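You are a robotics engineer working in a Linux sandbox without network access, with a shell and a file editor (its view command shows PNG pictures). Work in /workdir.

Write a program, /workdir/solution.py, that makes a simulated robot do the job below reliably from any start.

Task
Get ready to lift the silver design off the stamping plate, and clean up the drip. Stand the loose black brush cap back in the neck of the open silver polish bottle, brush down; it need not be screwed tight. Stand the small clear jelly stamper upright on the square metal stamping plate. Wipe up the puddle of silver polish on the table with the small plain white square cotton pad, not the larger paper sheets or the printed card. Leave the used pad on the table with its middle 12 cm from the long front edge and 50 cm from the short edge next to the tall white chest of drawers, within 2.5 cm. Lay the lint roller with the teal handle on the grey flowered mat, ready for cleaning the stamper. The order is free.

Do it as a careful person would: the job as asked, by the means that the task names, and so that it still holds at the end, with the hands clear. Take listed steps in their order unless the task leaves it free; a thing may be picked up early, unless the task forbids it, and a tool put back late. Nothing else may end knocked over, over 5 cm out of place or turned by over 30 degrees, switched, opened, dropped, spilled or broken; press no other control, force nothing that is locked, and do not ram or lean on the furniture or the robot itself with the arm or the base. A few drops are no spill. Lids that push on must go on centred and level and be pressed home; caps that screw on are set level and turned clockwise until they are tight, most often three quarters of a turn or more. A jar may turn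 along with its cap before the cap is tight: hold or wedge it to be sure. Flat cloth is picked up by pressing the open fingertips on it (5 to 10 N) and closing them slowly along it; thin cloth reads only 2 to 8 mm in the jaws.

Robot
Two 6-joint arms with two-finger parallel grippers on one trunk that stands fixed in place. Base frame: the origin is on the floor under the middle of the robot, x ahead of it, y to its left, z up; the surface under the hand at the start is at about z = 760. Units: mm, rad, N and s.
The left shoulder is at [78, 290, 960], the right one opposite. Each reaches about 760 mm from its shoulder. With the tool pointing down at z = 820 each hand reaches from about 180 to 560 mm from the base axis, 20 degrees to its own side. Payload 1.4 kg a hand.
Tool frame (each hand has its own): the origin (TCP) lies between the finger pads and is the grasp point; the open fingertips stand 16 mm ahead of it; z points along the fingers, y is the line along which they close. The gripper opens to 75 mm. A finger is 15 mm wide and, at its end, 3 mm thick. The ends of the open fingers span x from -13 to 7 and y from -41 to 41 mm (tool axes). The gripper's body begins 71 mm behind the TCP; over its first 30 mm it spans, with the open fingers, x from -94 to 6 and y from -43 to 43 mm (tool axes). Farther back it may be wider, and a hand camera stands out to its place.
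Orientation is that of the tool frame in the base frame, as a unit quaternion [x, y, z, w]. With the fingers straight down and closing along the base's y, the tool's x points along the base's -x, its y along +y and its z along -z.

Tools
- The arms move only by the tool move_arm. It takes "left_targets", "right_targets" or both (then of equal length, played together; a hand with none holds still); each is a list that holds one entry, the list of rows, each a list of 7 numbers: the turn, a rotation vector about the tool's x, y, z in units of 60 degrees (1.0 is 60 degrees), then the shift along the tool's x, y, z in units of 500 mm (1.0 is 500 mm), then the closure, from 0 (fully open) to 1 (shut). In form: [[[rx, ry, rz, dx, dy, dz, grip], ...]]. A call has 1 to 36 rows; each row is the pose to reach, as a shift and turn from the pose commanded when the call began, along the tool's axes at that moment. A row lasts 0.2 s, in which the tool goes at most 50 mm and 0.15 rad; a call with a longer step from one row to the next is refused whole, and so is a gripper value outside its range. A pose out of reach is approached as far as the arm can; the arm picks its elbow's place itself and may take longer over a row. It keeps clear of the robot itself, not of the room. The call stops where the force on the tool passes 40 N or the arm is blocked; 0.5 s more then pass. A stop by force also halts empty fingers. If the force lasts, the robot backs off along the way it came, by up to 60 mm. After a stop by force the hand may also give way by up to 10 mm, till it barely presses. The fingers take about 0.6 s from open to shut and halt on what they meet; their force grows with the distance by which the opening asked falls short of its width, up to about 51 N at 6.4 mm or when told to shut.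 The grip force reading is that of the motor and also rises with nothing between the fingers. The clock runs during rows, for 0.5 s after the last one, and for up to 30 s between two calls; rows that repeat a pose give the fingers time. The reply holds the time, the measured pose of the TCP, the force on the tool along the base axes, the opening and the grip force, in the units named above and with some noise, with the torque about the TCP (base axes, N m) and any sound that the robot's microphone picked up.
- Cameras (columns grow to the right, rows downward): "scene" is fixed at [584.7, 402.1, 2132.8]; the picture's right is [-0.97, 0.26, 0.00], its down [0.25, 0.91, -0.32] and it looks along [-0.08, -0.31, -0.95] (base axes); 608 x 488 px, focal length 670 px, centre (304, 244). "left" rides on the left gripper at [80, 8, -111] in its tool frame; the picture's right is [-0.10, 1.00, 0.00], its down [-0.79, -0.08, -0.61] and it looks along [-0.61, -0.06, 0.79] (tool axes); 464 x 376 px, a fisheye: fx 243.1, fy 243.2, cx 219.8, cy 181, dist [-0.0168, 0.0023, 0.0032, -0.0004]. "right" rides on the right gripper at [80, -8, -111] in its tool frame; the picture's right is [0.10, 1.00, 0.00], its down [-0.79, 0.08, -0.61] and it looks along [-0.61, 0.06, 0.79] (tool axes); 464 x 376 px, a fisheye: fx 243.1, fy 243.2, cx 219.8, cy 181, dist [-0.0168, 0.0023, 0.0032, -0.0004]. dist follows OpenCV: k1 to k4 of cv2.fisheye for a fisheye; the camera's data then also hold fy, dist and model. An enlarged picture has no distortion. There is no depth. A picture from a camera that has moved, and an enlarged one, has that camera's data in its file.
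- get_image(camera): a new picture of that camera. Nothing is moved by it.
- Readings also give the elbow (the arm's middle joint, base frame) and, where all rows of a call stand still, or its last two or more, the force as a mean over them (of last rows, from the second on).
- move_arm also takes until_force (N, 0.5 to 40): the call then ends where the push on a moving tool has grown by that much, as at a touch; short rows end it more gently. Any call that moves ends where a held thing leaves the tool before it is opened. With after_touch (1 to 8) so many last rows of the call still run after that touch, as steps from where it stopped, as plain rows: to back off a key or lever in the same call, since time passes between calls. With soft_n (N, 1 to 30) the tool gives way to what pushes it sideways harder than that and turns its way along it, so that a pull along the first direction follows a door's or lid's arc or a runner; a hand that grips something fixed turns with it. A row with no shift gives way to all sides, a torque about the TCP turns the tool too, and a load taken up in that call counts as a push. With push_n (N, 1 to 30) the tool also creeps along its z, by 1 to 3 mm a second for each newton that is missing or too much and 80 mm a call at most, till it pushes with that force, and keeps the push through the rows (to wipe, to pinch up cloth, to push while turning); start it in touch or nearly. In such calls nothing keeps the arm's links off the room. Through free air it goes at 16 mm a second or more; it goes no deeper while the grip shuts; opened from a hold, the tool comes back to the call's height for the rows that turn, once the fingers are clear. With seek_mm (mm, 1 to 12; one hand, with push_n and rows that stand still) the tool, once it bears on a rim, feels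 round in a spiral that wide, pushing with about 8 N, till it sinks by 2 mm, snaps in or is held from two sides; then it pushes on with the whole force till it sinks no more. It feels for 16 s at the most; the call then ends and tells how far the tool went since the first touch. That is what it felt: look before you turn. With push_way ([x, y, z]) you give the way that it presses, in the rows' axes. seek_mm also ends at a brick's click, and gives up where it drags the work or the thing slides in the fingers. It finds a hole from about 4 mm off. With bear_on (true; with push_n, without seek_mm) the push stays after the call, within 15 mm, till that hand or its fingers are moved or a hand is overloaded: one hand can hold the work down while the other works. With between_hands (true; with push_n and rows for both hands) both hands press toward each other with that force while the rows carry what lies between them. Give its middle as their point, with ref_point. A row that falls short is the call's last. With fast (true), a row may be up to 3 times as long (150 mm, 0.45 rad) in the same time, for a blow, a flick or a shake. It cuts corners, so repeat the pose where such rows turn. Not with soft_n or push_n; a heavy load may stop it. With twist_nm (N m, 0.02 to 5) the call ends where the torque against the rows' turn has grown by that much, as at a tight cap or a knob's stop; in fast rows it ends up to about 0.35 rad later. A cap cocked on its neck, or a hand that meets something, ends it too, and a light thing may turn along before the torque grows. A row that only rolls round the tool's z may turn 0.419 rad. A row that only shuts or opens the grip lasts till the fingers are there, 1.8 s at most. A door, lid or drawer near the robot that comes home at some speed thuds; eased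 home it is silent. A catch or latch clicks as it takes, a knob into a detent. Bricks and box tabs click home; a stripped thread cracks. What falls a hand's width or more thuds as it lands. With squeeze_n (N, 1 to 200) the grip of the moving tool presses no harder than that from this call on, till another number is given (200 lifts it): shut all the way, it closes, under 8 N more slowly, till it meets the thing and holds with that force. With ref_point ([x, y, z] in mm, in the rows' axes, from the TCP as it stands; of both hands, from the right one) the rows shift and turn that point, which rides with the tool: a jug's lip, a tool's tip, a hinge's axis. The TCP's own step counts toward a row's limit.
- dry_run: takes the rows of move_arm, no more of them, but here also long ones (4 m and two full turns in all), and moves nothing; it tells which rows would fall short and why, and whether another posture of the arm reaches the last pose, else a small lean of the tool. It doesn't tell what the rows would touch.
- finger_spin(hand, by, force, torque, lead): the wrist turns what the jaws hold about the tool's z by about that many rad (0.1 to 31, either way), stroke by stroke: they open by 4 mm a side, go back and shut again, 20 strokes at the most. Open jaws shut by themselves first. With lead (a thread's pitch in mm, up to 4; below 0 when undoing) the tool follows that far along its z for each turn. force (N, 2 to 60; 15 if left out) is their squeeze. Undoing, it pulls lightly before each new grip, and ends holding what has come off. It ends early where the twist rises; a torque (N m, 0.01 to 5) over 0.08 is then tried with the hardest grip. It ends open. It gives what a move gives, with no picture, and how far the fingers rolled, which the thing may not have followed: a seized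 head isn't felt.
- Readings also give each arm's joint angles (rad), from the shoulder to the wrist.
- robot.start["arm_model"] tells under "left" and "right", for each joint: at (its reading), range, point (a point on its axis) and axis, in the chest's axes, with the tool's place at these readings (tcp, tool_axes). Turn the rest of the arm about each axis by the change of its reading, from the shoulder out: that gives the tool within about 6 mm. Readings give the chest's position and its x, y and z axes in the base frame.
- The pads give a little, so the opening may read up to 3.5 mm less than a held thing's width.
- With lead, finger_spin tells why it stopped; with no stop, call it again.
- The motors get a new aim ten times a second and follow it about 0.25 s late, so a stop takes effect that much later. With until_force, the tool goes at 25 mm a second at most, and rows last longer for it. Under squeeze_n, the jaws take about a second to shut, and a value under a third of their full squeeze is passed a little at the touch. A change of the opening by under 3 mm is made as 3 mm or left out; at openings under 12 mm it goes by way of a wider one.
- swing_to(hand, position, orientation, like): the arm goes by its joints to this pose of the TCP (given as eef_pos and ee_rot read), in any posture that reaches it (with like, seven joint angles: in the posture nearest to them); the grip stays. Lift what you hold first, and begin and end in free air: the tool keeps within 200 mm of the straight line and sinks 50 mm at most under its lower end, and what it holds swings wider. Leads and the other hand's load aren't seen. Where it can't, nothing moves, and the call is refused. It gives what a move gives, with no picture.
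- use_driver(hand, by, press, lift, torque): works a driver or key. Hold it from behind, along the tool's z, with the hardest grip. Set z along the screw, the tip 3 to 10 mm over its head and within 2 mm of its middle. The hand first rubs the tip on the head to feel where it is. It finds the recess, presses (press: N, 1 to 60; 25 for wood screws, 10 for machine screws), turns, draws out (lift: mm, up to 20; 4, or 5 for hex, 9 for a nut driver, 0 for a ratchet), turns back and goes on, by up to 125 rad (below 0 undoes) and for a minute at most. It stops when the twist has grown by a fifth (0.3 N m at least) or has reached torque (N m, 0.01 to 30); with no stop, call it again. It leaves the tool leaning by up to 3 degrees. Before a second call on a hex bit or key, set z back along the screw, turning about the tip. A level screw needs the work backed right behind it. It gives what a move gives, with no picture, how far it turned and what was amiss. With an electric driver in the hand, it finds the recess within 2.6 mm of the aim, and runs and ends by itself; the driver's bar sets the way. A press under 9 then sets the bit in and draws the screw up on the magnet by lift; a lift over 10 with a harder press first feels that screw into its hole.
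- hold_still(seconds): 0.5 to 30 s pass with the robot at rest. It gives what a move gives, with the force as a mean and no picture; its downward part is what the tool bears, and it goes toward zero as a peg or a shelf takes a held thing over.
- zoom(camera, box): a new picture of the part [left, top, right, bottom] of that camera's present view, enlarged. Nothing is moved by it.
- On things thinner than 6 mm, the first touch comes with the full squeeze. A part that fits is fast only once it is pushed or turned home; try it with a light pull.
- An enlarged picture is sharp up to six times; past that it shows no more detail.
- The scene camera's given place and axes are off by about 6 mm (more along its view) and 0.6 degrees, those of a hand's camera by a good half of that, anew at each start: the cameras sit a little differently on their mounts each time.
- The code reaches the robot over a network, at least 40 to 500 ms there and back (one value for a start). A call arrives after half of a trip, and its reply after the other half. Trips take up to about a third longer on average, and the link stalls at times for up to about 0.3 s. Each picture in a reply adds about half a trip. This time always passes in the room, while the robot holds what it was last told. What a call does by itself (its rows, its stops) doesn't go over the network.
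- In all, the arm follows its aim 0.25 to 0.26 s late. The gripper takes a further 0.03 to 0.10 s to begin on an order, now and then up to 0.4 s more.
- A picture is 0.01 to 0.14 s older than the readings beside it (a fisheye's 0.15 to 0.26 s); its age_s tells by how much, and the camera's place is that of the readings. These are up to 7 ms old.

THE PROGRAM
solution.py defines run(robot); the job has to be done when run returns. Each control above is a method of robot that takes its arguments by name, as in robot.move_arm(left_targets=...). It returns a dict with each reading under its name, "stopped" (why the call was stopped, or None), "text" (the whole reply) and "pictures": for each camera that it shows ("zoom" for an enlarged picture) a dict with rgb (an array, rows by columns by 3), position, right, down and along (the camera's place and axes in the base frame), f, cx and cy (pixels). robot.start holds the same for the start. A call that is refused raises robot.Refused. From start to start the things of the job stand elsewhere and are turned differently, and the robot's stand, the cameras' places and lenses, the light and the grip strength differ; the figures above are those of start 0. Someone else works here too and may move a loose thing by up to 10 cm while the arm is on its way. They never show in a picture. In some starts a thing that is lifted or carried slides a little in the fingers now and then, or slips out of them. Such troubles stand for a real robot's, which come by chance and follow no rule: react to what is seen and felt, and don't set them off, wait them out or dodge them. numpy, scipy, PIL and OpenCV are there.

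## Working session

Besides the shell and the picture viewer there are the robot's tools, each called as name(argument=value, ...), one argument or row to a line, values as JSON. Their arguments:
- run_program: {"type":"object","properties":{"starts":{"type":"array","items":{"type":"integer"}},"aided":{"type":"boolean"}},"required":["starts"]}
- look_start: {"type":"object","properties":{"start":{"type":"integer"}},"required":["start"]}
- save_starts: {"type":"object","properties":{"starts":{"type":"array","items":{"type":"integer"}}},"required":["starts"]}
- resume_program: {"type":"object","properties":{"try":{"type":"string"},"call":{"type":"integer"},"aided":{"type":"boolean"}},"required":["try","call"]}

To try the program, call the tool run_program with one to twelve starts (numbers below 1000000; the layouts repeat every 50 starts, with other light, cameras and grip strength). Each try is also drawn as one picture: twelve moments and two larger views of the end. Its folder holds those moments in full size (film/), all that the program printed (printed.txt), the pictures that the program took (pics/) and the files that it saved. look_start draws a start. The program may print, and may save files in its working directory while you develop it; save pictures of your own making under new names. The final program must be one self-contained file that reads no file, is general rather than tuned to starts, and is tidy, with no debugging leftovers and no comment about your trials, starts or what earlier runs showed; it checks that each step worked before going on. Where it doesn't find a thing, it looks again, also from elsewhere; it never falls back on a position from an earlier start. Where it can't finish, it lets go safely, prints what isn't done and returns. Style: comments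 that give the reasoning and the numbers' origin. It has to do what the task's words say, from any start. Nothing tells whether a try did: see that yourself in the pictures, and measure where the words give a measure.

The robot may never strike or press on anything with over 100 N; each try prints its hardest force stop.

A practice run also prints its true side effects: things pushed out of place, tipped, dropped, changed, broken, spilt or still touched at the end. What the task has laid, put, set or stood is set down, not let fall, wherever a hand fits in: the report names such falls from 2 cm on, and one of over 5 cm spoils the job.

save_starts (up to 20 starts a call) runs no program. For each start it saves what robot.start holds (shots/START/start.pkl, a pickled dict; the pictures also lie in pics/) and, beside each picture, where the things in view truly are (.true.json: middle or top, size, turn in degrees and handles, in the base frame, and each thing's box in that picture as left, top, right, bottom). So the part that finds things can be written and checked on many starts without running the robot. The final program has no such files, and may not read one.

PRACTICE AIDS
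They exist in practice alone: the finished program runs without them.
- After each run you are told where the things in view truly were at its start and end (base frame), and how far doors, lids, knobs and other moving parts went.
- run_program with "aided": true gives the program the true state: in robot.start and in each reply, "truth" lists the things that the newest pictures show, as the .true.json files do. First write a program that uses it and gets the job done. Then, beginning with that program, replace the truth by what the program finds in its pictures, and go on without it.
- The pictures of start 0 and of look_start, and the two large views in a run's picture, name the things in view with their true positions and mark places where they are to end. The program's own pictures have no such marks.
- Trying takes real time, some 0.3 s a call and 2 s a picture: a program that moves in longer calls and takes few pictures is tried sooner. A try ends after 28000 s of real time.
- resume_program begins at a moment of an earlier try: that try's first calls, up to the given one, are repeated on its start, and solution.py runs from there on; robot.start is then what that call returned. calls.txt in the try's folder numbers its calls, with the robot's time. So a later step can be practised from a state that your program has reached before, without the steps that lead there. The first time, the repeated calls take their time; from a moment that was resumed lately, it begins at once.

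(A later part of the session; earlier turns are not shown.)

```bash
cd /workdir; python t24.py 027_start1 right 57 120 | cut -c1-150; echo; python t24.py 027_start8 right 57 130 | cut -c1-150
```

```text
58 30 moved [1785.5 1047.0 -806.5 -884.3   -4.8   67.1]  lag [   0.5   -0.4   -2.1    6.3   -6.7    5.8] WIG [  -0.6   -0.3    0.5]
59     creep [  -0.2   -0.3    0.5   -0.2   -0.1   -0.1]
62  7 moved [  -2.3   96.9  -15.8  -69.1  -10.0    4.0]  lag [   0.8    8.1   -7.6   -5.3   -2.4    5.1]  [  -4.6   -2.2    0.7]
63     creep [   0.5    0.6    0.3   -1.6   -1.5    1.0]
65  2 moved [  -0.4    0.5    1.8   -6.6    1.4    0.7]  lag [  -1.6  -17.7    6.4   -4.2    0.8    4.7]  [  -3.3   -1.9   -0.8]
66     creep [   0.1   -1.7    3.2   -3.3    0.7   -0.1]
68  2 moved [  -0.5   -0.8   -2.1    4.7   -0.9   -0.2]  lag [  -0.7  -22.4    2.7   -0.6    2.9    2.2]  [   3.2    2.1   -1.7]
69     creep [  -0.2    2.5   -5.9    5.8   -0.5    0.5]
71  2 moved [   0.5   -0.8   -2.4    5.6    1.5   -0.0]  lag [  -0.6  -30.9   12.9  -13.2    0.9    1.6]  [   7.7    4.9   -2.3]
72     creep [  -0.3   -0.2    1.6   -1.4   -0.2   -0.3]
75  4 moved [   0.6   47.2  -16.4  -34.6    2.1    2.0]  lag [   0.1   10.8   -6.7   -8.7    2.8   -0.3]  [  -3.2   -2.9    0.7]
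76     creep [   0.1   -0.5    0.9   -0.4    0.1    0.1]
79  2 moved [   1.9   18.2    4.4  -28.9   -4.6   -1.7]  lag [  -1.0    9.6    9.9   -8.4   -2.3   -4.1]  [   2.9    1.5    1.7]
80     creep [  -0.1   -0.3    1.8   -1.5   -0.0   -0.0]
82  3 moved [  -2.4   -0.3    3.5   -1.9   -3.8   -1.1]  lag [   1.4   10.2    4.6   -4.9    1.5   -3.0]  [  -6.4   -4.6    2.8]
83  3 moved [   3.9   -1.7  -19.3   41.0    2.2    2.6]  lag [   3.2  -26.8    8.7  -15.8    9.6    2.1]  [  -1.6   -1.3   -2.8]
84  5 moved [  -3.6  -81.0   43.3   21.0    8.4   -1.1]  lag [   0.3  -24.1    5.6   -1.8    5.9   -1.9]  [   7.6    5.5   -1.2]
85 27 moved [ 400.4   44.8  -44.0  475.5  922.5 -1853.0]  lag [   0.6   -1.5   -5.0   -1.3    7.7   -3.0] WIG [   2.8    5.0   -0.3]
86     creep [  -0.1   -0.3    1.3   -1.2   -0.0   -0.2]
89     creep [  -0.3   -4.7    9.0   -8.8   -1.7   -5.0]
92  3 moved [  -0.0   64.6  -55.6   -9.7   11.5    4.4]  lag [   1.3   14.9  -12.4   -1.5    8.1    2.5]  [  -3.0   -7.6    1.3]
93  3 moved [   2.5  -50.6   21.6   40.1    3.5    3.4]  lag [   5.7  -17.0    6.7    2.4    7.9    4.0]  [   5.5    9.7   -2.5]
94 27 moved [-402.8  -38.2   48.5 -479.9 -941.0 1846.6]  lag [   1.1  -10.0    3.4   -2.0    2.1    1.9] WIG [  -3.1   -1.4   -1.4]
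95     creep [  -0.1    0.3   -1.1    0.7   -0.1   -0.1]
97  3 moved [   3.5   36.6  -14.8  -35.0    1.7    2.0]  lag [   1.5   24.8  -10.0   -7.2   -3.7    4.6]  [  -5.7   -3.6    0.6]
98     creep [   0.2    0.2   -0.7    0.6    0.1    0.1]
100  2 moved [   1.3    6.2    5.6  -19.7   -1.4    0.7]  lag [   3.0   32.5  -19.0    8.0   -1.9    5.1]  [  -1.2   -1.9    2.0]
101     creep [   0.1   -0.5    0.9   -0.4    0.1    0.1]
103  2 moved [  -1.6    6.1   -7.3   10.8    0.6   -0.8]  lag [  -0.3   26.1   -6.8    2.3   -4.3    5.2]  [  -2.8   -2.0    2.0]
104     creep [  -0.4    1.6   -3.9    4.1   -0.8   -0.1]
107  5 moved [  11.7 -152.1  472.6 -586.0   44.5   -8.7]  lag [   5.5   -8.9    8.0   -4.3    7.9   -1.2]  [   9.5    5.8   -2.3]
108     creep [   0.6    1.1    1.0    0.5    0.1    1.1]
110  2 moved [   4.5   -6.0    5.9    1.0    4.4    0.3]  lag [   4.1   -8.7    9.3  -13.3    6.3    7.2]  [   4.0    2.7   -2.2]
111     creep [   0.1   -0.1    0.6   -0.5    0.1    0.1]
113  3 moved [  -2.7    2.7    6.2   -7.1    0.9    6.0]  lag [  -1.7   19.9    4.2  -15.1   -3.4    4.6]  [  -1.9   -2.2    1.3]
114     creep [   0.0    0.0    0.0    0.0    0.0    0.0]
116  2 moved [  -1.6    5.9   -2.1   -3.4    1.4   -0.0]  lag [  -3.1   25.6   -7.4  -10.9   -8.8   -6.4]  [  -4.4   -2.8    1.6]
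117     creep [   0.0    0.0    0.0    0.0    0.0    0.0]
119  3 moved [  -0.7    3.3   -5.7    1.6   -5.7   -2.3]  lag [  -2.4   22.3   -1.7  -12.5   -3.2   -4.1]  [  -4.1   -2.2    2.1]

59     creep [   0.0    0.0    0.0    0.0    0.0    0.0]
63     creep [   0.0    0.0    0.0    0.0    0.0    0.0]
66     creep [   0.0    0.0    0.0    0.0    0.0    0.0]
69     creep [   0.4    0.1   -0.1   -0.0    0.0    0.4]
73     creep [   0.0    0.0    0.0    0.0    0.0    0.0]
76     creep [   0.0    0.0    0.0    0.0    0.0    0.0]
79     creep [  -0.4   -0.1    0.1    0.0   -0.0   -0.4]
82     creep [   0.0    0.0    0.0    0.0    0.0    0.0]
86     creep [   0.0    0.0    0.0    0.0    0.0    0.0]
89     creep [   0.0    0.0    0.0    0.0    0.0    0.0]
95     creep [   0.0    0.0    0.0    0.0    0.0    0.0]
101     creep [   0.0    0.0    0.0    0.0    0.0    0.0]
104     creep [   0.0    0.0    0.0    0.0    0.0    0.0]
107     creep [   0.0    0.0    0.0    0.0    0.0    0.0]
110     creep [   0.0    0.0    0.0    0.0    0.0    0.0]
113     creep [  -0.4   -0.1    0.1    0.0   -0.0   -0.4]
117     creep [   0.0    0.0    0.0    0.0    0.0    0.0]
120     creep [   0.0    0.0    0.0    0.0    0.0    0.0]
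123     creep [   0.0    0.0    0.0    0.0    0.0    0.0]
126     creep [   0.0    0.0    0.0    0.0    0.0    0.0]
```

```bash
cd /workdir; python - <<'E'
from data import *
C=dev.calls('027_start1')
for n in range(62,76):
    k,kw,r=C[n]
    if 'right_eef_pos' in r: print(n,k,r['time'],r['right_eef_pos'],r['right_ee_rot'],r['right_joint angles'])
    else: print(n,k,r.keys())
    for c,p in r['pictures'].items(): print('    ',{a:b for a,b in p.items() if a in('position','right','along','age_s')})
print(C[62][2]['text'])
class R: pass
r=R();r.start=dev.reply('027_start1',0,C);a=Arm(r,'right')
D=[]
for k,kw,rep in C:
    if 'right_eef_pos' in rep:
        a.reply=rep;p,Rr=a.reading();p2,R2=a.forward(a.joints());D.append(np.r_[p-p2,rotvec(Rr@R2.T)*1e3])
D=np.array(D);print(D.mean(0),D.std(0))
E
```

```text
62 move_arm 111.2 [564.2, 25.1, 813.3] [-0.234, 0.922, 0.101, 0.292] [0.565, 1.049, 0.0, 0.997, 0.469, 1.562, 0.072]
63 hold_still 112.3 [564.0, 25.7, 813.0] [-0.234, 0.922, 0.102, 0.292] [0.565, 1.049, 0.0, 0.995, 0.469, 1.56, 0.072]
64 get_image dict_keys(['stopped', 'text', 'taken', 'pictures'])
     {'position': array([455.9, -46.6, 854.7]), 'right': array([-0.56,  0.83, -0.01]), 'along': array([ 0.8 ,  0.53, -0.28]), 'age_s': 0.216}
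65 move_arm 114.0 [565.0, 25.8, 812.8] [-0.233, 0.921, 0.102, 0.294] [0.565, 1.049, 0.0, 0.998, 0.461, 1.562, 0.073]
66 hold_still 115.0 [565.1, 25.8, 813.0] [-0.233, 0.921, 0.102, 0.295] [0.565, 1.049, 0.0, 0.998, 0.461, 1.562, 0.073]
67 get_image dict_keys(['stopped', 'text', 'taken', 'pictures'])
     {'position': array([456.8, -46.5, 854.1]), 'right': array([-0.56,  0.83, -0.01]), 'along': array([ 0.8 ,  0.53, -0.27]), 'age_s': 0.225}
68 move_arm 116.7 [564.9, 25.5, 813.7] [-0.233, 0.921, 0.102, 0.294] [0.564, 1.049, 0.0, 0.997, 0.466, 1.562, 0.072]
69 hold_still 117.8 [564.9, 25.5, 813.7] [-0.233, 0.922, 0.102, 0.293] [0.564, 1.049, 0.0, 0.995, 0.466, 1.562, 0.072]
70 get_image dict_keys(['stopped', 'text', 'taken', 'pictures'])
     {'position': array([456.8, -47. , 855. ]), 'right': array([-0.56,  0.83, -0.01]), 'along': array([ 0.8 ,  0.53, -0.28]), 'age_s': 0.205}
71 move_arm 119.5 [564.5, 25.3, 814.4] [-0.233, 0.922, 0.101, 0.292] [0.564, 1.047, 0.0, 0.995, 0.471, 1.56, 0.072]
72 hold_still 120.6 [564.5, 25.1, 814.1] [-0.233, 0.922, 0.101, 0.292] [0.564, 1.047, 0.0, 0.995, 0.471, 1.56, 0.072]
73 get_image dict_keys(['stopped', 'text', 'taken', 'pictures'])
     {'position': array([456.6, -47.1, 856. ]), 'right': array([-0.56,  0.83, -0.01]), 'along': array([ 0.8 ,  0.53, -0.28]), 'age_s': 0.207}
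74 zoom dict_keys(['stopped', 'text', '5.46 times; it has an f, cx and cy of its own', 'pictures'])
     {'position': array([456.6, -47.1, 856. ]), 'right': array([-0.56,  0.83, -0.01]), 'along': array([ 0.8 ,  0.53, -0.28]), 'age_s': 0.195}
75 move_arm 122.8 [568.6, 27.8, 796.0] [-0.232, 0.922, 0.101, 0.294] [0.565, 1.094, 0.0, 0.979, 0.436, 1.564, 0.075]
time: 111.2
left_eef_pos: [130.5, 488.8, 1005.5]
left_ee_rot: [-0.574, 0.819, 0.0, 0.001]
left_contact_force: [0.8, 0.0, -0.4]
left_torque: [0.02, -0.02, 0.01]
left_width: 75.0
left_grip_force: 0.1
left_joint angles: [-1.215, -0.098, 0.0, 1.817, 1.421, 1.569, 0.009]
left_elbow: [58.0, 293.9, 1223.0]
right_eef_pos: [564.2, 25.1, 813.3]
right_ee_rot: [-0.234, 0.922, 0.101, 0.292]
right_contact_force: [-4.6, -2.2, 0.7]
right_torque: [-0.08, -0.03, -0.05]
right_width: 28.3
right_grip_force: 0.0
right_joint angles: [0.565, 1.049, 0.0, 0.997, 0.469, 1.562, 0.072]
right_elbow: [270.1, -166.9, 1091.8]
right joints allow a turn about the tool's z of: [1.92, -2.094]
chest position: [-0.0, -0.0, 959.8]
chest axes: [[1.0, 0.0, 0.0], [0.0, 1.0, 0.0], [0.0, 0.0, 1.0]]
[-0.01  0.03  0.02 -0.03 -0.15  0.31] [0.24 0.25 0.28 1.   0.96 1.06]
```

```bash
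cd /workdir; sed -i 's/now0=a.inverse(\*a.reading())\[0\]/now0=a.joints()/; s/(a.inverse(\*a.reading())\[0\]-now0)/(a.joints()-now0)/; s/now=a.inverse(\*a.reading())\[0\]/now=a.joints()/; s/6.1f/4.0f/' t24.py; python t24.py 027_start1 right 57 120 | cut -c1-150; echo; python t24.py 027_start8 left 57 130 | cut -c1-150; python t24.py 027_start1 left 212 290 | grep -v creep| cut -c1-150
```

```text
58 30 moved [1785 1047 -806 -885   -5   68]  lag [   1    1   -3    6   -5    5] WIG [  -1   -0    0]
59     creep [   0    0    0    0    0    0]
62  7 moved [  -2   98  -14  -70   -7    4]  lag [   1    8   -9   -5   -3    4]  [  -5   -2    1]
63     creep [   0    0   -2    0   -2    0]
65  2 moved [   0    0    3   -8    2    1]  lag [  -2  -17    6   -4   -0    4]  [  -3   -2   -1]
66     creep [   0    0    0    0    0    0]
68  2 moved [  -1    0   -1    5    0   -1]  lag [  -0  -24    4   -4    1    3]  [   3    2   -2]
69     creep [   0    0   -2    0    0    0]
71  2 moved [   0   -2    0    5   -2    0]  lag [   0  -29    8  -10    2    2]  [   8    5   -2]
72     creep [   0    0    0    0    0    0]
75  4 moved [   1   47  -16  -35    4    3]  lag [   0   13  -10   -6    2   -1]  [  -3   -3    1]
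76     creep [   0    0    0    0    0    0]
79  2 moved [   2   20    4  -29   -5   -2]  lag [  -1    9    8   -6   -2   -4]  [   3    2    2]
80     creep [   0    0    0    1    0    0]
82  3 moved [  -2    1    0   -1   -4   -1]  lag [   1    8    8   -6    2   -3]  [  -6   -5    3]
83  3 moved [   4   -3  -16   40    2    3]  lag [   3  -27    8  -16   10    1]  [  -2   -1   -3]
84  5 moved [  -4  -82   44   19    9   -2]  lag [   0  -24    5   -0    6   -2]  [   8    6   -1]
85 27 moved [ 400   42  -39  471  923 -1855]  lag [   1    2  -11    5    7   -1] WIG [   3    5   -0]
86     creep [   0    0    0    0    0    0]
89     creep [   0    0    2    0    0    0]
92  3 moved [   0   64  -58  -10   10    4]  lag [   1   14   -8   -5    7   -0]  [  -3   -8    1]
93  3 moved [   2  -54   30   33    2    0]  lag [   6  -15    3    6    8    5]  [   6   10   -2]
94 27 moved [-402  -37   44 -475 -939 1848]  lag [   1   -9    4   -3    1    1] WIG [  -3   -1   -1]
95     creep [   0    0    0    0    0    0]
97  3 moved [   2   39  -14  -36    0    2]  lag [   3   24  -11   -7   -4    4]  [  -6   -4    1]
98     creep [   0    0    0    0    0    0]
100  2 moved [   2    7    0  -14    0    0]  lag [   4   31  -15    3   -3    5]  [  -1   -2    2]
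101     creep [   2    0    0    0    0    0]
103  2 moved [  -4    5   -4    7   -2    0]  lag [   1   25   -5    1   -3    5]  [  -3   -2    2]
104     creep [   0    0    0    0    0    0]
107  5 moved [  12 -152  468 -580   47   -7]  lag [   6   -8   10   -8    6   -3]  [  10    6   -2]
108     creep [   0    2    2   -2    0    0]
110  2 moved [   6   -7    7    0    4    0]  lag [   4   -8    9  -13    5    6]  [   4    3   -2]
111     creep [   0    0    0    0    0    0]
113  3 moved [  -4    2    8  -10    2    5]  lag [  -1   21    3  -13   -6    5]  [  -2   -2    1]
114     creep [   0    0    0    0    0    0]
116  2 moved [   0    7   -5    0   -2    0]  lag [  -4   26   -6  -12   -8   -6]  [  -4   -3    2]
117     creep [   0    0    0    0    0    0]
119  3 moved [  -2    3   -3    0   -4   -2]  lag [  -2   23   -3  -12   -4   -4]  [  -4   -2    2]

58 30 moved [1946 1030 -732 -663  639 1096]  lag [   2   -4   -6    8   -4    3] WIG [  -3    4   -1]
59     creep [   0    0    2    0    0    0]
62  5 moved [ -10   77  -23  -64   -7   -1]  lag [   1   19   -9   -8   -6   -4]  [  -6    5    1]
63     creep [   0    0    0    0    0    0]
65  2 moved [   5    8   -8  -16    0   -4]  lag [   5   19   -3    3   -5    1]  [  -0    1    0]
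66     creep [   0    2    0    0    0    0]
68  2 moved [   4   -2    7    3    0    2]  lag [   6   -7    4    9   -2    5]  [   4   -4   -1]
69     creep [   0    0    0    0    0    0]
72  3 moved [   1   51  -30  -10    0   12]  lag [   2   21  -17   -0    4    2]  [  -5    6    2]
73     creep [   0    0    0    0    0    0]
75  2 moved [   0   10   -4   -4    2   -2]  lag [   3   21  -13   -2    4   -4]  [  -5    4    2]
76     creep [   0    0    0    0    0    0]
78  3 moved [   0   -1  -20    9    0   -3]  lag [   2   -7    8   -9   -0   -0]  [   6   -6   -1]
79     creep [   0    1    0    0    0    0]
81  2 moved [   0   -1   13    4    0   10]  lag [   1  -10   13  -16   -2   -2]  [  -4    4    0]
82     creep [   0    0    0    0    0    0]
85  3 moved [  -1    1   32  -54   -6  -19]  lag [   0   17   10   -9   -3   -7]  [  -5    3    2]
86     creep [   0    0    2    0    0    0]
88  2 moved [   0    9   -6    0    4   -2]  lag [  -2   16    1   -9   -3   -8]  [  -6    6    1]
89     creep [   0    0    0    0    0    0]
91  3 moved [  -2    4   -1   -9    0   -7]  lag [  -0   12    2   -0   -3   -1]  [  -3    2    1]
92  3 moved [   2   -9   -7   35   -5    7]  lag [  -1  -24   -2   -1   -3    5]  [   0   -1   -2]
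93 11 moved [   5 -238   40  176    3    9]  lag [   2  -12   -5    5    4   -0]  [  -2    2   -2]
94 21 moved [-629  -12  -60  627 -1473  293]  lag [   2  -10   11   -7    0    3] WIG [   5    0   -0]
95     creep [   0    0    0    0    0    0]
98 12 moved [ -19  501 -279   89 -424 -344]  lag [   1   13    2   -7  -11    3]  [  -6   -0    1]
99  9 moved [ -17 -221  178  -27   -4  -21]  lag [  -5   -0  -14   20    8  -12]  [  10    3   -2]
100 20 moved [ 530  150 -649  -89 1456   39]  lag [   1   21  -32   15    0   -1] WIG [   0    0   -1]
101     creep [   0    0    0    0    0    0]
103 11 moved [   0  146    3 -104    2    0]  lag [  -4   32   36  -16   -7   -5]  [  -3    2    6]
104     creep [   0    0    0    0    0    0]
106  3 moved [   0   25  -33   26   -2    0]  lag [  -7   25   69  -46  -10  -10]  [   0   -0    6]
107     creep [   2  -16   32  -28   -2    0]
109  4 moved [  -2   16  -32   17   -1   -7]  lag [ -11   25   69  -29   -4   -6]  [  -1    0    7]
110     creep [   0   -2    2    0    0    0]
112  3 moved [  -3   -9   12   11    0    5]  lag [ -10    3   55  -41    3    1]  [  -1    0    3]
113     creep [   0    4   -5    3    0    0]
116  7 moved [ 120 -334  754 -673  417   12]  lag [   3   -5    9  -17    5    2]  [  -4    4   -0]
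117     creep [   2    0    0   -2    0    0]
119  5 moved [ -26  154 -312  157    7   23]  lag [  -2   23  -23   18    3   11]  [  -8    8    1]
120     creep [   0    0    0    0    0    0]
122  3 moved [   5  -12   36  -31    0    4]  lag [   2   -8   15   -3   -8    2]  [   7   -7    1]
123     creep [   0    0    0    0    0    0]
125  2 moved [   0    1   -1    0    0   -4]  lag [   3   13   16    4  -10   -3]  [   0   -1    1]
126     creep [   0    0    0    0    0    0]
128  3 moved [   0    0    0    1    0    0]  lag [   3   13   16    3  -10   -3]  [  -2    1    1]
129  3 moved [   0    0    0    0    0    0]  lag [   3   13   16    3  -10   -3]  [  -2    2    2]
213 24 moved [1427  966 -693 -747  468  604]  lag [  -1    3   -4    7   -6   -2] WIG [  -5    1    1]
217  7 moved [  -7   96  -12  -68   -2    0]  lag [  -7   13  -13   -7  -10  -12]  [  -6    0    1]
220  2 moved [  -7    9  -20    8   -7   -9]  lag [  -3   10  -13   -2   -7   -6]  [  -4   -0    1]
223  2 moved [   5   -2    6  -12    2    2]  lag [   3  -11  -17    4    5    3]  [  -3    2   -1]
227  4 moved [   5   51  -13  -26    1    2]  lag [   3   12  -18   -9    6    2]  [   3   -1   -0]
230  2 moved [  -3    5   -8    3    0    0]  lag [  -3    9  -12   -1   -2   -0]  [ -11    3    0]
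233  2 moved [  -4   -2    0   -4   -3    0]  lag [  -4  -13   -5   -1    0   -0]  [   5   -2   -0]
236  2 moved [   2   -5   14   -5    0    2]  lag [  -2  -12   -9    1    8    1]  [  12   -2   -2]
240  3 moved [   0   10   12  -12    3   -2]  lag [  -2   13   -4  -15    8   -3]  [  -4    2    1]
243  2 moved [  -2    1    0   -9   -3    0]  lag [   1    9  -16   -6    1   -1]  [ -10    2    2]
246  2 moved [   0    2   -6   -3    2   -2]  lag [  -1    6  -14   -0    6   -0]  [  -8    2   -0]
249  2 moved [   2    0    0    0    1    4]  lag [  -2    1  -14    3    8    0]  [  -8    2   -0]
252  3 moved [  -4    2   -8   10    4    3]  lag [   2   -1   -6   -7    4   -1]  [   2   -0    0]
253  2 moved [   6   -5    0   23   -4   -1]  lag [   2  -21  -18    1   -6   -6]  [  -2    1   -3]
254  5 moved [  -2  -49    3   33    0   -2]  lag [  -2  -22   -8   -6   -1   -3]  [   1   -1   -3]
255 19 moved [ 129  115 -222  101 -876 -1183]  lag [  -2    2  -10    2   -3   -3] WIG [   1   -0   -0]
260  3 moved [   4   63  -64   14   -7    1]  lag [   4    8   -8  -10   -2    4]  [ -10    3    1]
261  3 moved [  -6  -38   28    6    2   -3]  lag [   4  -15  -10    6    6   -0]  [  12   -4   -2]
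262 19 moved [-125 -129  267 -137  873 1187]  lag [  -0  -17    0    1    7    0] WIG [   8   -2   -2]
265  2 moved [  -6    7  -21  -12    5   -2]  lag [  -2   26    2  -16    7   -3]  [  -7    1    1]
268  2 moved [  -2   18    7  -17    7   -6]  lag [  -1   25    1   -2    4    2]  [  -8    2    2]
271  3 moved [   5   -4    0    3   -5    2]  lag [   2   -9   -6    4   -5    5]  [   2   -1   -2]
275  2 moved [  -3    3  -12   -6   -3    5]  lag [   4   27   -0   -5   -4    3]  [  -8    1    1]
278  2 moved [   0    9    6    2    3   -5]  lag [  -2   28   -3    7    3   -3]  [   2   -2    0]
281  2 moved [  -1    6    4  -16   -2    2]  lag [   0   29    1    4   -6    4]  [  -4    0    2]
284  2 moved [   0    1   -2    2    0    0]  lag [   0   29   -2    7   -8   -2]  [  -2    1    2]
287  3 moved [   0   11  -11    9    0    0]  lag [   0   18    9   -2   -8   -2]  [   1   -0    0]
288  3 moved [   0    0    0    0    0    0]  lag [   0   18    9   -2   -8   -2]  [   0   -1    1]
289  3 moved [  -2  -31   -8   29    0    0]  lag [   3   -0   -6    4   -2   -1]  [  10   -2   -3]
```

```bash
cd /workdir; python - <<'E'
import re
s=open('src/c_arm.py').read()
s=s.replace('''    # A joint sticks till its aim is this far off (measured, and taken a little short).
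    STICK = np.array([0.0045, 0.0105, 0.004, 0.002, 0.005, 0.004])
''','''    # Half the band within which a joint sticks while its aim moves (measured; taken a little short).
    STICK = np.array([0.003, 0.013, 0.007, 0.005, 0.005, 0.004])
''')
s=s.replace('''        self.aim = self.reading()
        self.closure = 0.0
''','''        self.anchor()
        self.closure = 0.0
''')
s=s.replace('''        return self.true_pose(self.inverse(*self.reading())[0])
''','''        return self.true_pose(self.joints())
''')
s=s.replace('''        q = self.inverse(*self.reading())[0]
        self.sightings''','''        q = self.joints()
        self.sightings''')
s=s.replace('''    def play(self, poses''','''    def anchor(self):
        """Counts the aim, which the readings do not tell, from where the arm now rests."""
        self.aim, self.band = self.forward(self.joints()), np.zeros(6)

    def lag(self):
        return self.inverse(*self.aim)[0] - self.joints()

    def play(self, poses''')
s=s.replace('''                self.aim = self.reading()
                raise''','''                self.anchor()
                raise''')
s=s.replace('''for q in ending], opening)
        self.aim = self.reading()''','''for q in ending], opening)
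        self.anchor()''')
a=s.index('    def shift(');b=s.index('    def glide(')
s=s[:a]+'''    def shift(self, p, R, step=12, opening=None, **options):
        """Goes straight to a true pose near by. Each joint's aim leads it by as much as it sticks.

        Where the middle of a joint's band lies, is learnt from how it follows or fails to.
        """
        (p0, R0), now = self.pose(), self.joints()
        parts = np.linspace(0, 1, int(np.linalg.norm(p - p0) // 20) + 2)[:, None]
        q, _ = self.solve(p0 + parts * (p - p0), spin(parts * rotvec(R @ R0.T)) @ R0)
        way = np.sign(np.round(np.diff(q, axis=0) / 0.002))  # a joint reads in steps of 0.0015
        lead = np.where(way == 0, self.lag(), self.band + way * self.STICK)
        self.play(self.rows(self.feasible(now + q - q[0] + np.vstack([lead[:1], lead])), step), opening, **options)
        way, lag = way[-1], self.lag()
        stuck = np.clip(self.band, lag - self.STICK, lag + self.STICK) + 0.15 * way * self.STICK
        self.band = np.where((self.joints() - now) * way > 0.0005, lag - way * self.STICK, stuck)

'''+s[b:]
open('src/c_arm.py','w').write(s)
E
cat > exp7.py <<'E'
import os,devrun,dev,pickle;from devrun import M,log,ST
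globals().update({k:v for k,v in M.__dict__.items() if not k.startswith('__') and k not in('run','print')})
def run(robot):
    s=int(os.getcwd().split('start')[-1]);robot=ST['r']=dev.Rec(robot);arms=[Arm(robot,x) for x in('right','left')];rng=np.random.default_rng(s);out=[]
    for a in arms: a.park()
    for a in arms:
        for trial in range(3):
            while True:
                p=np.array([rng.uniform(420,620),-a.sign*rng.uniform(-80,180),885]);R=leaning(rng.uniform(-3.14,3.14),rng.uniform(-.96,.96))
                if np.isfinite(stretch(a,p-15*UP,R)) and clearance(hand_shape(a,75),(p-25*UP)[None],R[None],[(TABLE[0],822)])[0]>0: break
            a.swing([a.aside(300,400,.5),a.solve(p+40*UP,R)[0],a.solve(p,R)[0]])
            for d in ([0,0,0],[1.5,-1,0],[0,0,-6],[0,0,-5],[-1,-1,0],[0,0,8],[0,0,-15]):
                p=p+d;E=[]
                for k in range(9):
                    a.shift(p,R);h,Q=a.pose();E.append(np.r_[h-p,rotvec(Q@R.T)*1e3,(a.solve(p,R)[0]-a.joints())*1e3,a.lag()*1e3,a.band*1e3])
                    if np.linalg.norm(h-p)<.45: break
                out.append((a.side,trial,d,np.array(E),a.joints()))
            a.swing([a.solve(p+70*UP,R)[0]])
        a.park()
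    pickle.dump(out,open('settle.pkl','wb'))
E
printf "import sys; sys.path.insert(0,'/workdir')\nfrom exp7 import run\n" > solution.py
```

```text
(no output)
```

run_program(
  starts=[1,8],
  aided=true,
)

```text
start 1: the program ran to its end; ended at 464 s after 381 calls; force stops 0; side effects: none; picture: runs/034_start1/film.png
truly, at the start (base frame, mm): polish brush cap middle [591.0, 35.0, 770.0], turned 32.0 degrees; silver stamping polish middle [506.0, 38.0, 785.0], turned 76.0 degrees; jelly stamper middle [612.0, 233.0, 784.0], turned 47.0 degrees; penguin stamping plate middle [589.0, 62.0, 762.0], turned 126.0 degrees; cotton pad middle [350.0, -100.0, 761.0], its own corners [[319.0, -77.0, 761.0], [327.0, -131.0, 761.0], [381.0, -123.0, 761.0], [373.0, -69.0, 761.0]], 100% lying open; table front strip top [305.0, 50.0, 760.0], turned -90.0 degrees; lint roller middle [381.0, 378.0, 783.0], turned -129.0 degrees; flowered work mat middle [598.0, 50.0, 761.0], turned -90.0 degrees; practice nail on the grey stand middle [483.0, 165.0, 778.0], turned -78.0 degrees; sticky roll middle [349.0, 338.0, 783.0], turned to -0.0 degrees (shut 0.0, open 360.0); practice nail on the white stand middle [490.0, 220.0, 778.0], turned -95.0 degrees; polish brush cap middle [505.0, -205.0, 798.0], turned -115.0 degrees; blue stamping polish middle [505.0, -205.0, 783.0], turned -115.0 degrees; practice nail on the pink stand middle [500.0, 305.0, 777.0], turned -86.0 degrees; practice nail on the black stand middle [550.0, 225.0, 778.0], turned -104.0 degrees; polish brush cap middle [515.0, -265.0, 798.0], turned -101.0 degrees
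truly, at the end (base frame, mm): polish brush cap middle [591.0, 35.0, 770.0], turned 32.0 degrees; silver stamping polish middle [506.0, 38.0, 785.0], turned 76.0 degrees; jelly stamper middle [612.0, 233.0, 784.0], turned 47.0 degrees; penguin stamping plate middle [589.0, 62.0, 762.0], turned 126.0 degrees; cotton pad middle [350.0, -100.0, 761.0], its own corners [[319.0, -77.0, 761.0], [327.0, -131.0, 761.0], [381.0, -123.0, 761.0], [373.0, -69.0, 761.0]], 100% lying open; table front strip top [305.0, 50.0, 760.0], turned -90.0 degrees; lint roller middle [381.0, 378.0, 783.0], turned -129.0 degrees; flowered work mat middle [598.0, 50.0, 761.0], turned -90.0 degrees; sticky roll middle [349.0, 338.0, 783.0], turned to -0.0 degrees (shut 0.0, open 360.0)
truly, parts that move: sticky roll turns from 0 (shut) to 360 (open) degrees: -0 at the start, -0 to -0 on the way, -0 at the end; jelly stamper head slides from 0 (shut) to 4 (open) mm: -0 at the start, -0 to -0 on the way, -0 at the end; dispenser lid turns from 0 (shut) to 125 (open) degrees: 0 at the start, 0 to 0 on the way, 0 at the end

start 8: the program ran to its end; ended at 440 s after 377 calls; force stops 0; side effects: none; picture: runs/034_start8/film.png
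truly, at the start (base frame, mm): polish brush cap middle [541.0, -15.0, 770.0], turned 32.0 degrees; silver stamping polish middle [482.0, 77.0, 785.0], turned -80.0 degrees; jelly stamper middle [651.0, 59.0, 784.0], turned 85.0 degrees; penguin stamping plate middle [539.0, 12.0, 762.0], turned 126.0 degrees; cotton pad middle [300.0, -150.0, 761.0], its own corners [[269.0, -127.0, 761.0], [277.0, -181.0, 761.0], [331.0, -173.0, 761.0], [323.0, -119.0, 761.0]], 100% lying open; table front strip top [255.0, 0.0, 760.0], turned -90.0 degrees; lint roller middle [268.0, 289.0, 783.0], turned 38.0 degrees; flowered work mat middle [548.0, 0.0, 761.0], turned -90.0 degrees; practice nail on the grey stand middle [433.0, 115.0, 778.0], turned -78.0 degrees; practice nail on the white stand middle [440.0, 170.0, 778.0], turned -95.0 degrees; polish brush cap middle [455.0, -255.0, 798.0], turned -115.0 degrees; sticky roll middle [308.0, 321.0, 783.0], turned to -0.0 degrees (shut 0.0, open 360.0); blue stamping polish middle [455.0, -255.0, 783.0], turned -115.0 degrees; practice nail on the pink stand middle [450.0, 255.0, 777.0], turned -86.0 degrees; practice nail on the black stand middle [500.0, 175.0, 778.0], turned -104.0 degrees; polish brush cap middle [465.0, -315.0, 798.0], turned -101.0 degrees
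truly, at the end (base frame, mm): polish brush cap middle [541.0, -15.0, 770.0], turned 32.0 degrees; silver stamping polish middle [482.0, 77.0, 785.0], turned -80.0 degrees; jelly stamper middle [651.0, 59.0, 784.0], turned 85.0 degrees; penguin stamping plate middle [539.0, 12.0, 762.0], turned 126.0 degrees; cotton pad middle [300.0, -150.0, 761.0], its own corners [[269.0, -127.0, 761.0], [277.0, -181.0, 761.0], [331.0, -173.0, 761.0], [323.0, -119.0, 761.0]], 100% lying open; table front strip top [255.0, 0.0, 760.0], turned -90.0 degrees; lint roller middle [268.0, 289.0, 783.0], turned 38.0 degrees; flowered work mat middle [548.0, 0.0, 761.0], turned -90.0 degrees; sticky roll middle [308.0, 321.0, 783.0], turned to -0.0 degrees (shut 0.0, open 360.0); polish brush cap middle [470.0, -380.0, 798.0], turned -59.0 degrees; polish brush cap middle [465.0, -315.0, 798.0], turned -101.0 degrees; gel polish bottle middle [470.0, -380.0, 783.0], turned -59.0 degrees; clean-up brush middle [465.0, 423.0, 764.0], turned 3.0 degrees; white stamping polish middle [465.0, -315.0, 783.0], turned -101.0 degrees; polish brush cap middle [455.0, -255.0, 798.0], turned -115.0 degrees; dotting tool middle [462.0, 381.0, 764.0], turned -4.0 degrees
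truly, parts that move: sticky roll turns from 0 (shut) to 360 (open) degrees: -0 at the start, -0 to -0 on the way, -0 at the end; dispenser lid turns from 0 (shut) to 125 (open) degrees: 0 at the start, 0 to 0 on the way, 0 at the end; jelly stamper head slides from 0 (shut) to 4 (open) mm: -0 at the start, -0 to -0 on the way, -0 at the end
```

```bash
cd /workdir; cat > t30.py <<'E'
import pickle,sys,numpy as np
np.set_printoptions(precision=1,suppress=True,linewidth=220,formatter={'float':lambda x:f'{x:5.1f}'})
A=[]
for run in sys.argv[1:]:
    for side,t,d,E,q in pickle.load(open(f'runs/{run}/settle.pkl','rb')):
        n=np.linalg.norm(E[:,:3],axis=1);A.append(np.r_[n,[n[-1]]*(9-len(n))])
        if t==0 and run==sys.argv[1]: print(side,d,n)
A=np.array(A);print('median',np.median(A,0),'\n90%',np.percentile(A,90,0),'\nmax',A.max(0),'\nbest so far 90%',np.percentile(np.minimum.accumulate(A,1),90,0))
E
python t30.py 034_start1 034_start8; python - <<'E'
import pickle,numpy as np
np.set_printoptions(precision=1,suppress=True,linewidth=220,formatter={'float':lambda x:f'{x:4.0f}'})
O=pickle.load(open('/workdir/runs/034_start1/settle.pkl','rb'))
for side,t,d,E,q in O[:5]:
    print(side,d)
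    for e in E: print('  ',np.array2string(e[:3],formatter={'float':lambda x:f'{x:4.1f}'}),'err',e[6:12],'lag',e[12:18],'band',e[18:])
E
```

```text
right [0, 0, 0] [  4.6   3.6   4.1   1.9   2.6   4.0   6.0   4.7   1.3]
right [1.5, -1, 0] [  1.8   1.7   3.7   3.0   0.9   2.4   4.2   1.8   2.9]
right [0, 0, -6] [  5.7   4.4   2.4   2.7   3.4   5.6   1.2   2.0   2.0]
right [0, 0, -5] [  2.9   3.7   2.9   1.8   4.0   3.0   3.2   5.6   6.1]
right [-1, -1, 0] [  6.7   1.8   1.3   1.9   0.6   1.6   3.4   3.4   1.7]
right [0, 0, 8] [  1.8   2.6   7.2   4.7   5.6   4.9   2.2   0.5   2.0]
right [0, 0, -15] [  1.6   0.7   1.0   1.3   4.7   6.7   4.9   2.8   1.1]
left [0, 0, 0] [  1.8   0.9   1.5   1.4   2.0   2.4   2.8   1.7   3.4]
left [1.5, -1, 0] [  2.0   1.3   0.8   1.1   1.2   1.1   2.6   2.7   1.8]
left [0, 0, -6] [  2.3   1.7   2.5   2.7   1.4   2.1   1.8   1.8   1.2]
left [0, 0, -5] [  2.1   2.1   1.5   2.1   1.5   1.0   2.2   1.8   1.5]
left [-1, -1, 0] [  0.9   1.0   1.1   1.1   1.6   0.4]
left [0, 0, 8] [  0.6   1.1   2.1   2.2   3.4   3.9   0.7   2.3   2.0]
left [0, 0, -15] [  1.5   1.4   1.8   3.9   2.8   2.1   2.2   1.0   1.2]
median [  2.0   1.8   1.9   2.2   2.0   2.1   2.2   1.8   1.6] 
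90% [  4.6   4.1   4.5   4.3   4.0   4.2   4.2   4.8   3.9] 
max [  7.5   5.6   7.2   7.9   9.6   7.2   7.5  10.0   8.9] 
best so far 90% [  4.6   3.6   2.8   2.4   2.2   1.9   1.9   1.7   1.7]
right [0, 0, 0]
   [-1.6 -1.2 -4.1] err [   0   -3  -10    4   -3    2] lag [   3  -16   -3   -1   -8   -2] band [   0   -5  -10    4   -4    2]
   [-0.3  1.5  3.3] err [  -2    2    9  -10    5   -1] lag [   2  -17   -8   -0   -4    5] band [   0   -4   -1   -5    1    1]
   [-0.5 -1.6 -3.7] err [   4   -0  -15   11    4   -1] lag [   2    9   -9    1    9    4] band [   5   -4  -16    6    4    1]
   [ 0.6  0.8  1.6] err [  -3   -0    8   -5   -3    1] lag [   5    9  -15    7    6    5] band [   2   -4   -8    2    1    1]
   [-0.8 -0.8 -2.3] err [   0   -0   -8    4   -2   -1] lag [  -0    8   -9    1   -6    5] band [   3   -4  -16    6   -1    1]
   [ 1.9  0.6  3.5] err [   0   -5   23  -16    2   -3] lag [   0    3   -0   -4   -4    2] band [   3   -4    7   -9    1    1]
   [-1.8 -0.7 -5.7] err [   0   -0  -22   16   -0    1] lag [   1  -17   -8    2    5   -2] band [   3   -4  -15    7    0    2]
   [ 1.7  0.8  4.3] err [  -2    2   15   -9   -2   -1] lag [  -1  -16   -7    4    3    5] band [   2   -4   -0   -1    0    1]
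   [-0.0  0.4 -1.2] err [   0   -0   -5    5    4   -3] lag [  -0    8    1   -1   -1    2] band [   3   -5   -6    4    4    1]
right [1.5, -1, 0]
   [-1.3 -1.0 -0.6] err [  -0    1   -3   -4   -5   -1] lag [  -1    9  -15    5    4   -4] band [   2   -4   -8    0   -1   -0]
   [ 1.2  1.2  0.3] err [  -0   -2    4    3    4    4] lag [  -1    7  -11   -1   -2    0] band [   2   -4   -4    4    3   -0]
   [-2.7 -1.0 -2.4] err [  -0   -1   -7   -5   -3   -2] lag [  -2  -18   -4    4    5    2] band [   1   -5  -11   -1   -0   -2]
   [ 1.2  0.2  2.8] err [   2    6    0    3    4    3] lag [  -0  -12  -18   -3   -2   -3] band [   1    1  -11    2    3    1]
   [-0.0  0.6 -0.6] err [  -2   -6    9   -7   -3    1] lag [   2    7   -8    1    5    6] band [  -1   -6  -11   -4    0    2]
   [ 2.1 -0.5 -1.0] err [   2    1   -5   12   -2   -1] lag [  -3  -18   -8    3   -7    6] band [   0   -5  -15    8   -2    2]
   [ 1.2  0.9  3.9] err [  -0    6    5   -2    2   -2] lag [   3  -12  -17   11   -5    4] band [  -0   -5  -10    6   -0    2]
   [-1.1 -0.1 -1.4] err [  -0    1   -7    2   -0   -1] lag [   2    9  -10    4    4   -3] band [  -0   -4  -17    9   -1    1]
   [ 0.3 -0.1  2.9] err [  -0   -1   14  -14   -2    1] lag [   2    8  -10    0    2   -2] band [  -0   -4   -3   -5   -1    1]
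right [0, 0, -6]
   [-1.2  0.8 -5.5] err [  -2   -3  -16   16   -0   -1] lag [  -1    6  -12    6   -6    4] band [  -0   -7  -19   11   -1   -0]
   [ 1.2 -0.4  4.2] err [   2    2   14  -12   -0   -2] lag [  -2  -19  -11    3   -6    2] band [   1   -6   -4   -2   -1   -0]
   [-0.2  2.3  0.4] err [  -4    1    0    3    2    1] lag [  -0    8    3   -4   -4   -3] band [  -3   -5   -4    1   -1    1]
   [-1.8 -1.2 -1.5] err [   2   -1   -4   -4   -0   -1] lag [  -5    6   -1    2    4    4] band [  -2   -5   -4   -3   -1    0]
   [ 2.4  0.5  2.3] err [  -0    2    7    2   -2   -2] lag [   1  -17   -4   -7    1    2] band [  -2   -4    3   -2   -1    0]
   [-4.5 -0.4 -3.4] err [  -0    1  -16   -0    4    4] lag [   1   10   -6    3   -3    0] band [  -2   -3  -13   -2    2    4]
   [ 0.7 -0.9  0.2] err [   2   -3    7   -5   -2   -1] lag [   2    7  -13   -3    5    8] band [  -1   -3   -6   -2    0    4]
   [-1.0  1.5 -0.7] err [  -2    1   -5    3    4   -4] lag [  -0  -15   -4   -5   -1    4] band [  -3   -2  -11    0    4    4]
   [ 0.9 -1.5  0.9] err [   3    4   -2    3   -3    1] lag [  -4  -12  -20    8    6    1] band [  -1   -2  -13    4    1    5]
right [0, 0, -5]
   [ 1.2  1.5  2.1] err [  -2    1    6   -1   -0   -6] lag [  -0   12    0   -2   -5    3] band [  -3   -1   -7    3    0   -1]
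   [-1.3 -1.6 -3.0] err [   3   -4   -6    1   -0    3] lag [  -4    9   -6   -2   -5   -2] band [  -1   -4  -13    3    0    2]
   [ 1.3  1.8  1.8] err [  -2   -1    8   -1    2   -2] lag [  -0  -18  -12   -3   -3    4] band [  -3   -5   -5    2    0    0]
   [-0.3 -1.6  0.7] err [   3   10  -15   10   -2    1] lag [  -4   -8  -13    7    3   -3] band [  -1   -5  -20   12   -2    1]
   [-1.1  1.2  3.7] err [  -2   10   -4   -2    2   -1] lag [  -0   18  -31   15   -5    5] band [  -3    7  -24   10   -0    1]
   [ 2.9 -0.5 -0.1] err [   3   -8   13   -1   -0   -1] lag [  -4   13  -18    4    5    4] band [  -1   -0  -11    9   -0    1]
   [-2.0 -0.7 -2.4] err [  -0   -4   -3   -4   -2   -1] lag [   2  -17   -7   -0    2    3] band [  -1   -4  -14    4   -0    1]
   [ 2.2  1.4  4.9] err [  -0    8    4    3    4   -1] lag [   1   -8  -16    2   -2    2] band [  -1    5   -9    7    3    1]
   [-4.4 -2.4 -3.5] err [   2   -1  -13   -6   -3   -1] lag [   3   17  -15    6    5    1] band [  -0    4  -22    1    0    1]
right [-1, -1, 0]
   [ 4.9  1.6  4.3] err [  -0   -2   21   -1    2    5] lag [   3  -11   -8   -5   -3    1] band [  -0    2   -1    0    2    5]
   [-1.6  0.2 -0.8] err [  -2    6  -13    5   -2   -5] lag [   1   -6   -6    1    5    4] band [  -0    7  -13    0   -0   -0]
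   [ 0.5 -0.0 -1.2] err [   1   -1   -3    5    2    2] lag [  -2   19  -23   11   -4   -3] band [   1    6  -16    6    1    1]
   [ 0.4 -0.4  1.8] err [   1    1    6   -7   -0   -0] lag [  -1   -7  -17    5    6    5] band [   1    6  -10   -0    1    1]
   [-0.1  0.4 -0.5] err [  -2   -1    1   -1   -3   -0] lag [  -3   -8   -1   -6    3    5] band [  -0    5   -8   -1    1    1]
   [ 1.5 -0.1  0.6] err [   1    1    1    3   -0   -2] lag [  -2   -8    0   -2   -4    2] band [   1    5   -6   -1    1    1]
   [-2.8 -0.4 -2.0] err [  -0    1  -10   -2    2   -2] lag [  -2   -7   -8    3   -2   -5] band [   1    5  -15   -2    1   -2]
   [ 2.8  0.4  1.9] err [  -0    1    7    3   -2    2] lag [  -2   -6  -15   -4    4   -4] band [   1    5   -8    1   -1   -0]
   [-1.4 -0.4 -0.9] err [  -0    1   -5   -2   -0   -2] lag [  -2   -6   -5    5   -6    1] band [   1    5  -12   -0   -1   -3]
```

```bash
cd /workdir; cat > t31.py <<'E'
import pickle,sys,numpy as np
np.set_printoptions(precision=1,suppress=True,linewidth=220,formatter={'float':lambda x:f'{x:5.1f}'})
for run in sys.argv[1:]:
    O=pickle.load(open(f'runs/{run}/settle.pkl','rb'))
    for side in('right','left'):
      for tr in range(3):
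        mv=[];lg=[];q=None
        for s,t,d,E,qq in O:
            if s==side and t==tr: mv.append(-np.diff(E[:,6:12],axis=0));lg.append(E[1:,12:18]);q=qq
        mv,lg=np.concatenate(mv),np.concatenate(lg)
        print(run,side,tr,'q',np.round(q,2).tolist())
        for j in range(6):
            a,b=lg[mv[:,j]>2.5,j],lg[mv[:,j]<-2.5,j]
            if len(a)>1 and len(b)>1: print(f'    j{j} +{a.mean():6.1f} sd {a.std():4.1f} ({len(a)})  -{b.mean():6.1f} sd {b.std():4.1f} ({len(b)}) half {(a.mean()-b.mean())/2:5.1f}',end='\n' if j%2 else '')
        print()
E
python t31.py 034_start1 034_start8
```

```text
034_start1 right 0 q [0.26, 0.82, 1.14, 1.19, 1.48, 1.49]
    j0 +   0.6 sd  2.3 (8)  -  -2.3 sd  1.8 (12) half   1.5    j1 +  10.0 sd  4.1 (14)  - -13.2 sd  4.0 (20) half  11.6
    j2 +  -6.2 sd  5.7 (27)  - -13.8 sd  6.2 (25) half   3.8    j3 +   2.7 sd  4.7 (24)  -  -0.4 sd  4.2 (24) half   1.5
    j4 +   4.2 sd  1.5 (13)  -  -3.0 sd  1.4 (17) half   3.6    j5 +   4.1 sd  1.9 (14)  -  -1.7 sd  1.5 (17) half   2.9

034_start1 right 1 q [0.66, 0.87, 1.25, 0.26, 2.15, 0.52]
    j0 +   2.9 sd  1.2 (11)  -  -0.6 sd  1.4 (14) half   1.8    j1 +   7.1 sd  3.7 (8)  - -20.5 sd  3.6 (10) half  13.8
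    j2 +  12.3 sd  5.9 (22)  -   4.3 sd  6.1 (22) half   4.0    j3 +  -6.4 sd  5.7 (24)  -  -9.5 sd  3.7 (26) half   1.5
    j4 +   2.0 sd  2.3 (16)  -  -5.2 sd  2.6 (17) half   3.6    j5 +   3.0 sd  2.7 (16)  -  -1.6 sd  2.6 (15) half   2.3

034_start1 right 2 q [0.28, 0.56, 1.73, 0.1, 1.26, -0.31]
    j0 +   2.2 sd  1.6 (17)  -  -1.8 sd  1.5 (12) half   2.0    j1 +   5.6 sd  1.5 (9)  - -19.7 sd  2.8 (12) half  12.6
    j2 +   5.9 sd  4.0 (18)  -  -6.1 sd  2.5 (18) half   6.0    j3 +   8.4 sd  3.4 (19)  -   0.0 sd  4.1 (20) half   4.2
    j4 +   5.2 sd  3.0 (18)  -  -1.6 sd  2.3 (16) half   3.4    j5 +   3.7 sd  1.9 (11)  -  -2.6 sd  2.4 (10) half   3.2

034_start1 left 0 q [0.52, 0.69, 1.36, 1.17, 2.12, 1.7]
    j0 +   2.5 sd  1.6 (15)  -  -1.1 sd  1.7 (15) half   1.8    j1 +   8.5 sd  2.4 (21)  - -14.9 sd  3.3 (19) half  11.7
    j2 +   5.0 sd  4.2 (23)  -  -4.6 sd  5.2 (22) half   4.8    j3 +  -2.3 sd  4.9 (24)  -  -6.7 sd  4.5 (25) half   2.2
    j4 +   7.3 sd  1.7 (9)  -  -0.9 sd  1.9 (11) half   4.1    j5 +   2.9 sd  3.2 (18)  -  -3.7 sd  2.6 (14) half   3.3

034_start1 left 1 q [0.74, 1.06, 1.04, 1.4, 2.3, -1.06]
    j0 +   1.7 sd  1.0 (12)  -  -2.0 sd  0.7 (15) half   1.9    j1 +  11.1 sd  8.3 (17)  - -12.1 sd  4.4 (18) half  11.6
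    j2 +   0.8 sd  8.7 (27)  -  -7.5 sd  7.2 (24) half   4.2    j3 +   0.3 sd  5.0 (23)  -  -4.3 sd  6.4 (25) half   2.3
    j4 +   4.4 sd  1.9 (6)  -  -3.9 sd  2.2 (13) half   4.2    j5 +   1.5 sd  2.5 (18)  -  -3.9 sd  2.7 (17) half   2.7

034_start1 left 2 q [0.35, 1.16, 0.7, 1.27, 0.95, 1.55]
    j0 +   2.6 sd  1.3 (9)  -  -0.5 sd  2.4 (8) half   1.5    j1 +   2.3 sd 12.7 (27)  -  -8.7 sd 11.2 (20) half   5.5
    j2 +  -2.1 sd 18.3 (22)  -  13.0 sd 17.0 (28) half  -7.5    j3 +  -8.2 sd 11.4 (26)  -   1.5 sd 12.6 (22) half  -4.9
    j4 +   2.5 sd  0.3 (3)  -  -7.0 sd  2.3 (2) half   4.8    j5 +   7.5 sd  2.5 (18)  -   2.2 sd  2.1 (17) half   2.6

034_start8 right 0 q [0.39, 0.7, 1.33, 1.08, 2.12, 1.52]
    j0 +   1.5 sd  1.9 (16)  -  -1.9 sd  1.9 (18) half   1.7    j1 +   7.1 sd  3.6 (13)  - -16.9 sd  3.8 (15) half  12.0
    j2 +  -3.0 sd  5.2 (20)  - -11.8 sd  7.2 (22) half   4.4    j3 +   1.6 sd  5.3 (23)  -  -1.4 sd  4.2 (26) half   1.5
    j4 +   3.4 sd  1.7 (9)  -  -4.7 sd  3.4 (10) half   4.1    j5 +  -0.3 sd  2.3 (13)  -  -6.1 sd  2.0 (18) half   2.9

034_start8 right 1 q [0.36, 0.57, 1.7, 0.68, 1.14, 2.02]
    j0 +   2.0 sd  2.3 (14)  -  -2.0 sd  1.0 (10) half   2.0    j1 +   4.9 sd  2.8 (10)  - -19.2 sd  2.2 (9) half  12.1
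    j2 +   8.8 sd  4.5 (15)  -  -1.3 sd  3.6 (17) half   5.1    j3 +  -1.9 sd  3.3 (19)  -  -7.7 sd  5.0 (18) half   2.9
    j4 +   5.7 sd  2.3 (6)  -  -0.5 sd  2.2 (4) half   3.1    j5 +   1.1 sd  4.0 (11)  -  -4.0 sd  2.3 (14) half   2.5

034_start8 right 2 q [0.5, 0.73, 1.26, 0.87, 1.53, -0.15]
    j0 +   2.0 sd  2.5 (16)  -  -1.6 sd  1.5 (15) half   1.8    j1 +   9.2 sd  3.1 (14)  - -14.8 sd  4.5 (17) half  12.0
    j2 +  -0.7 sd  8.4 (19)  -  -8.1 sd  5.6 (19) half   3.7    j3 +   5.9 sd  4.6 (18)  -   1.2 sd  5.2 (21) half   2.4
    j4 +   3.8 sd  2.6 (22)  -  -3.7 sd  1.8 (20) half   3.7    j5 +   4.7 sd  1.3 (11)  -  -2.0 sd  2.1 (9) half   3.4

034_start8 left 0 q [0.83, 0.84, 1.14, 1.12, 1.83, -1.72]
    j0 +   1.2 sd  1.6 (14)  -  -2.1 sd  2.2 (13) half   1.6    j1 +   9.1 sd  3.4 (13)  - -15.3 sd  4.0 (14) half  12.2
    j2 +  -4.4 sd  4.6 (19)  - -12.7 sd  7.4 (20) half   4.1    j3 +  11.8 sd  4.6 (22)  -   8.1 sd  5.4 (24) half   1.8
    j5 +   3.9 sd  2.8 (14)  -  -1.2 sd  2.4 (14) half   2.5

034_start8 left 1 q [0.34, 0.8, 1.26, 0.96, 1.22, 1.91]
    j0 +   5.0 sd  1.3 (15)  -   1.2 sd  1.2 (14) half   1.9    j1 +   7.1 sd  5.3 (11)  - -17.3 sd  2.9 (13) half  12.2
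    j2 +   0.7 sd  5.8 (22)  - -10.7 sd  6.8 (23) half   5.7    j3 +   5.7 sd  5.3 (27)  -   0.8 sd  4.7 (27) half   2.4
    j4 +   2.1 sd  1.4 (13)  -  -5.7 sd  1.6 (13) half   3.9    j5 +   3.3 sd  2.1 (14)  -  -2.6 sd  2.3 (15) half   3.0

034_start8 left 2 q [0.36, 0.65, 1.39, 0.92, 1.83, 0.98]
    j0 +   2.3 sd  0.8 (9)  -  -1.9 sd  2.1 (15) half   2.1    j1 +   5.0 sd  2.8 (16)  - -18.1 sd  3.0 (17) half  11.6
    j2 +   2.8 sd  3.7 (23)  -  -5.7 sd  6.2 (25) half   4.2    j3 +   3.0 sd  5.0 (28)  -  -2.4 sd  4.5 (24) half   2.7
    j4 +   5.4 sd  1.9 (19)  -  -2.5 sd  2.3 (21) half   3.9    j5 +   1.3 sd  1.9 (18)  -  -4.2 sd  2.4 (19) half   2.7
```

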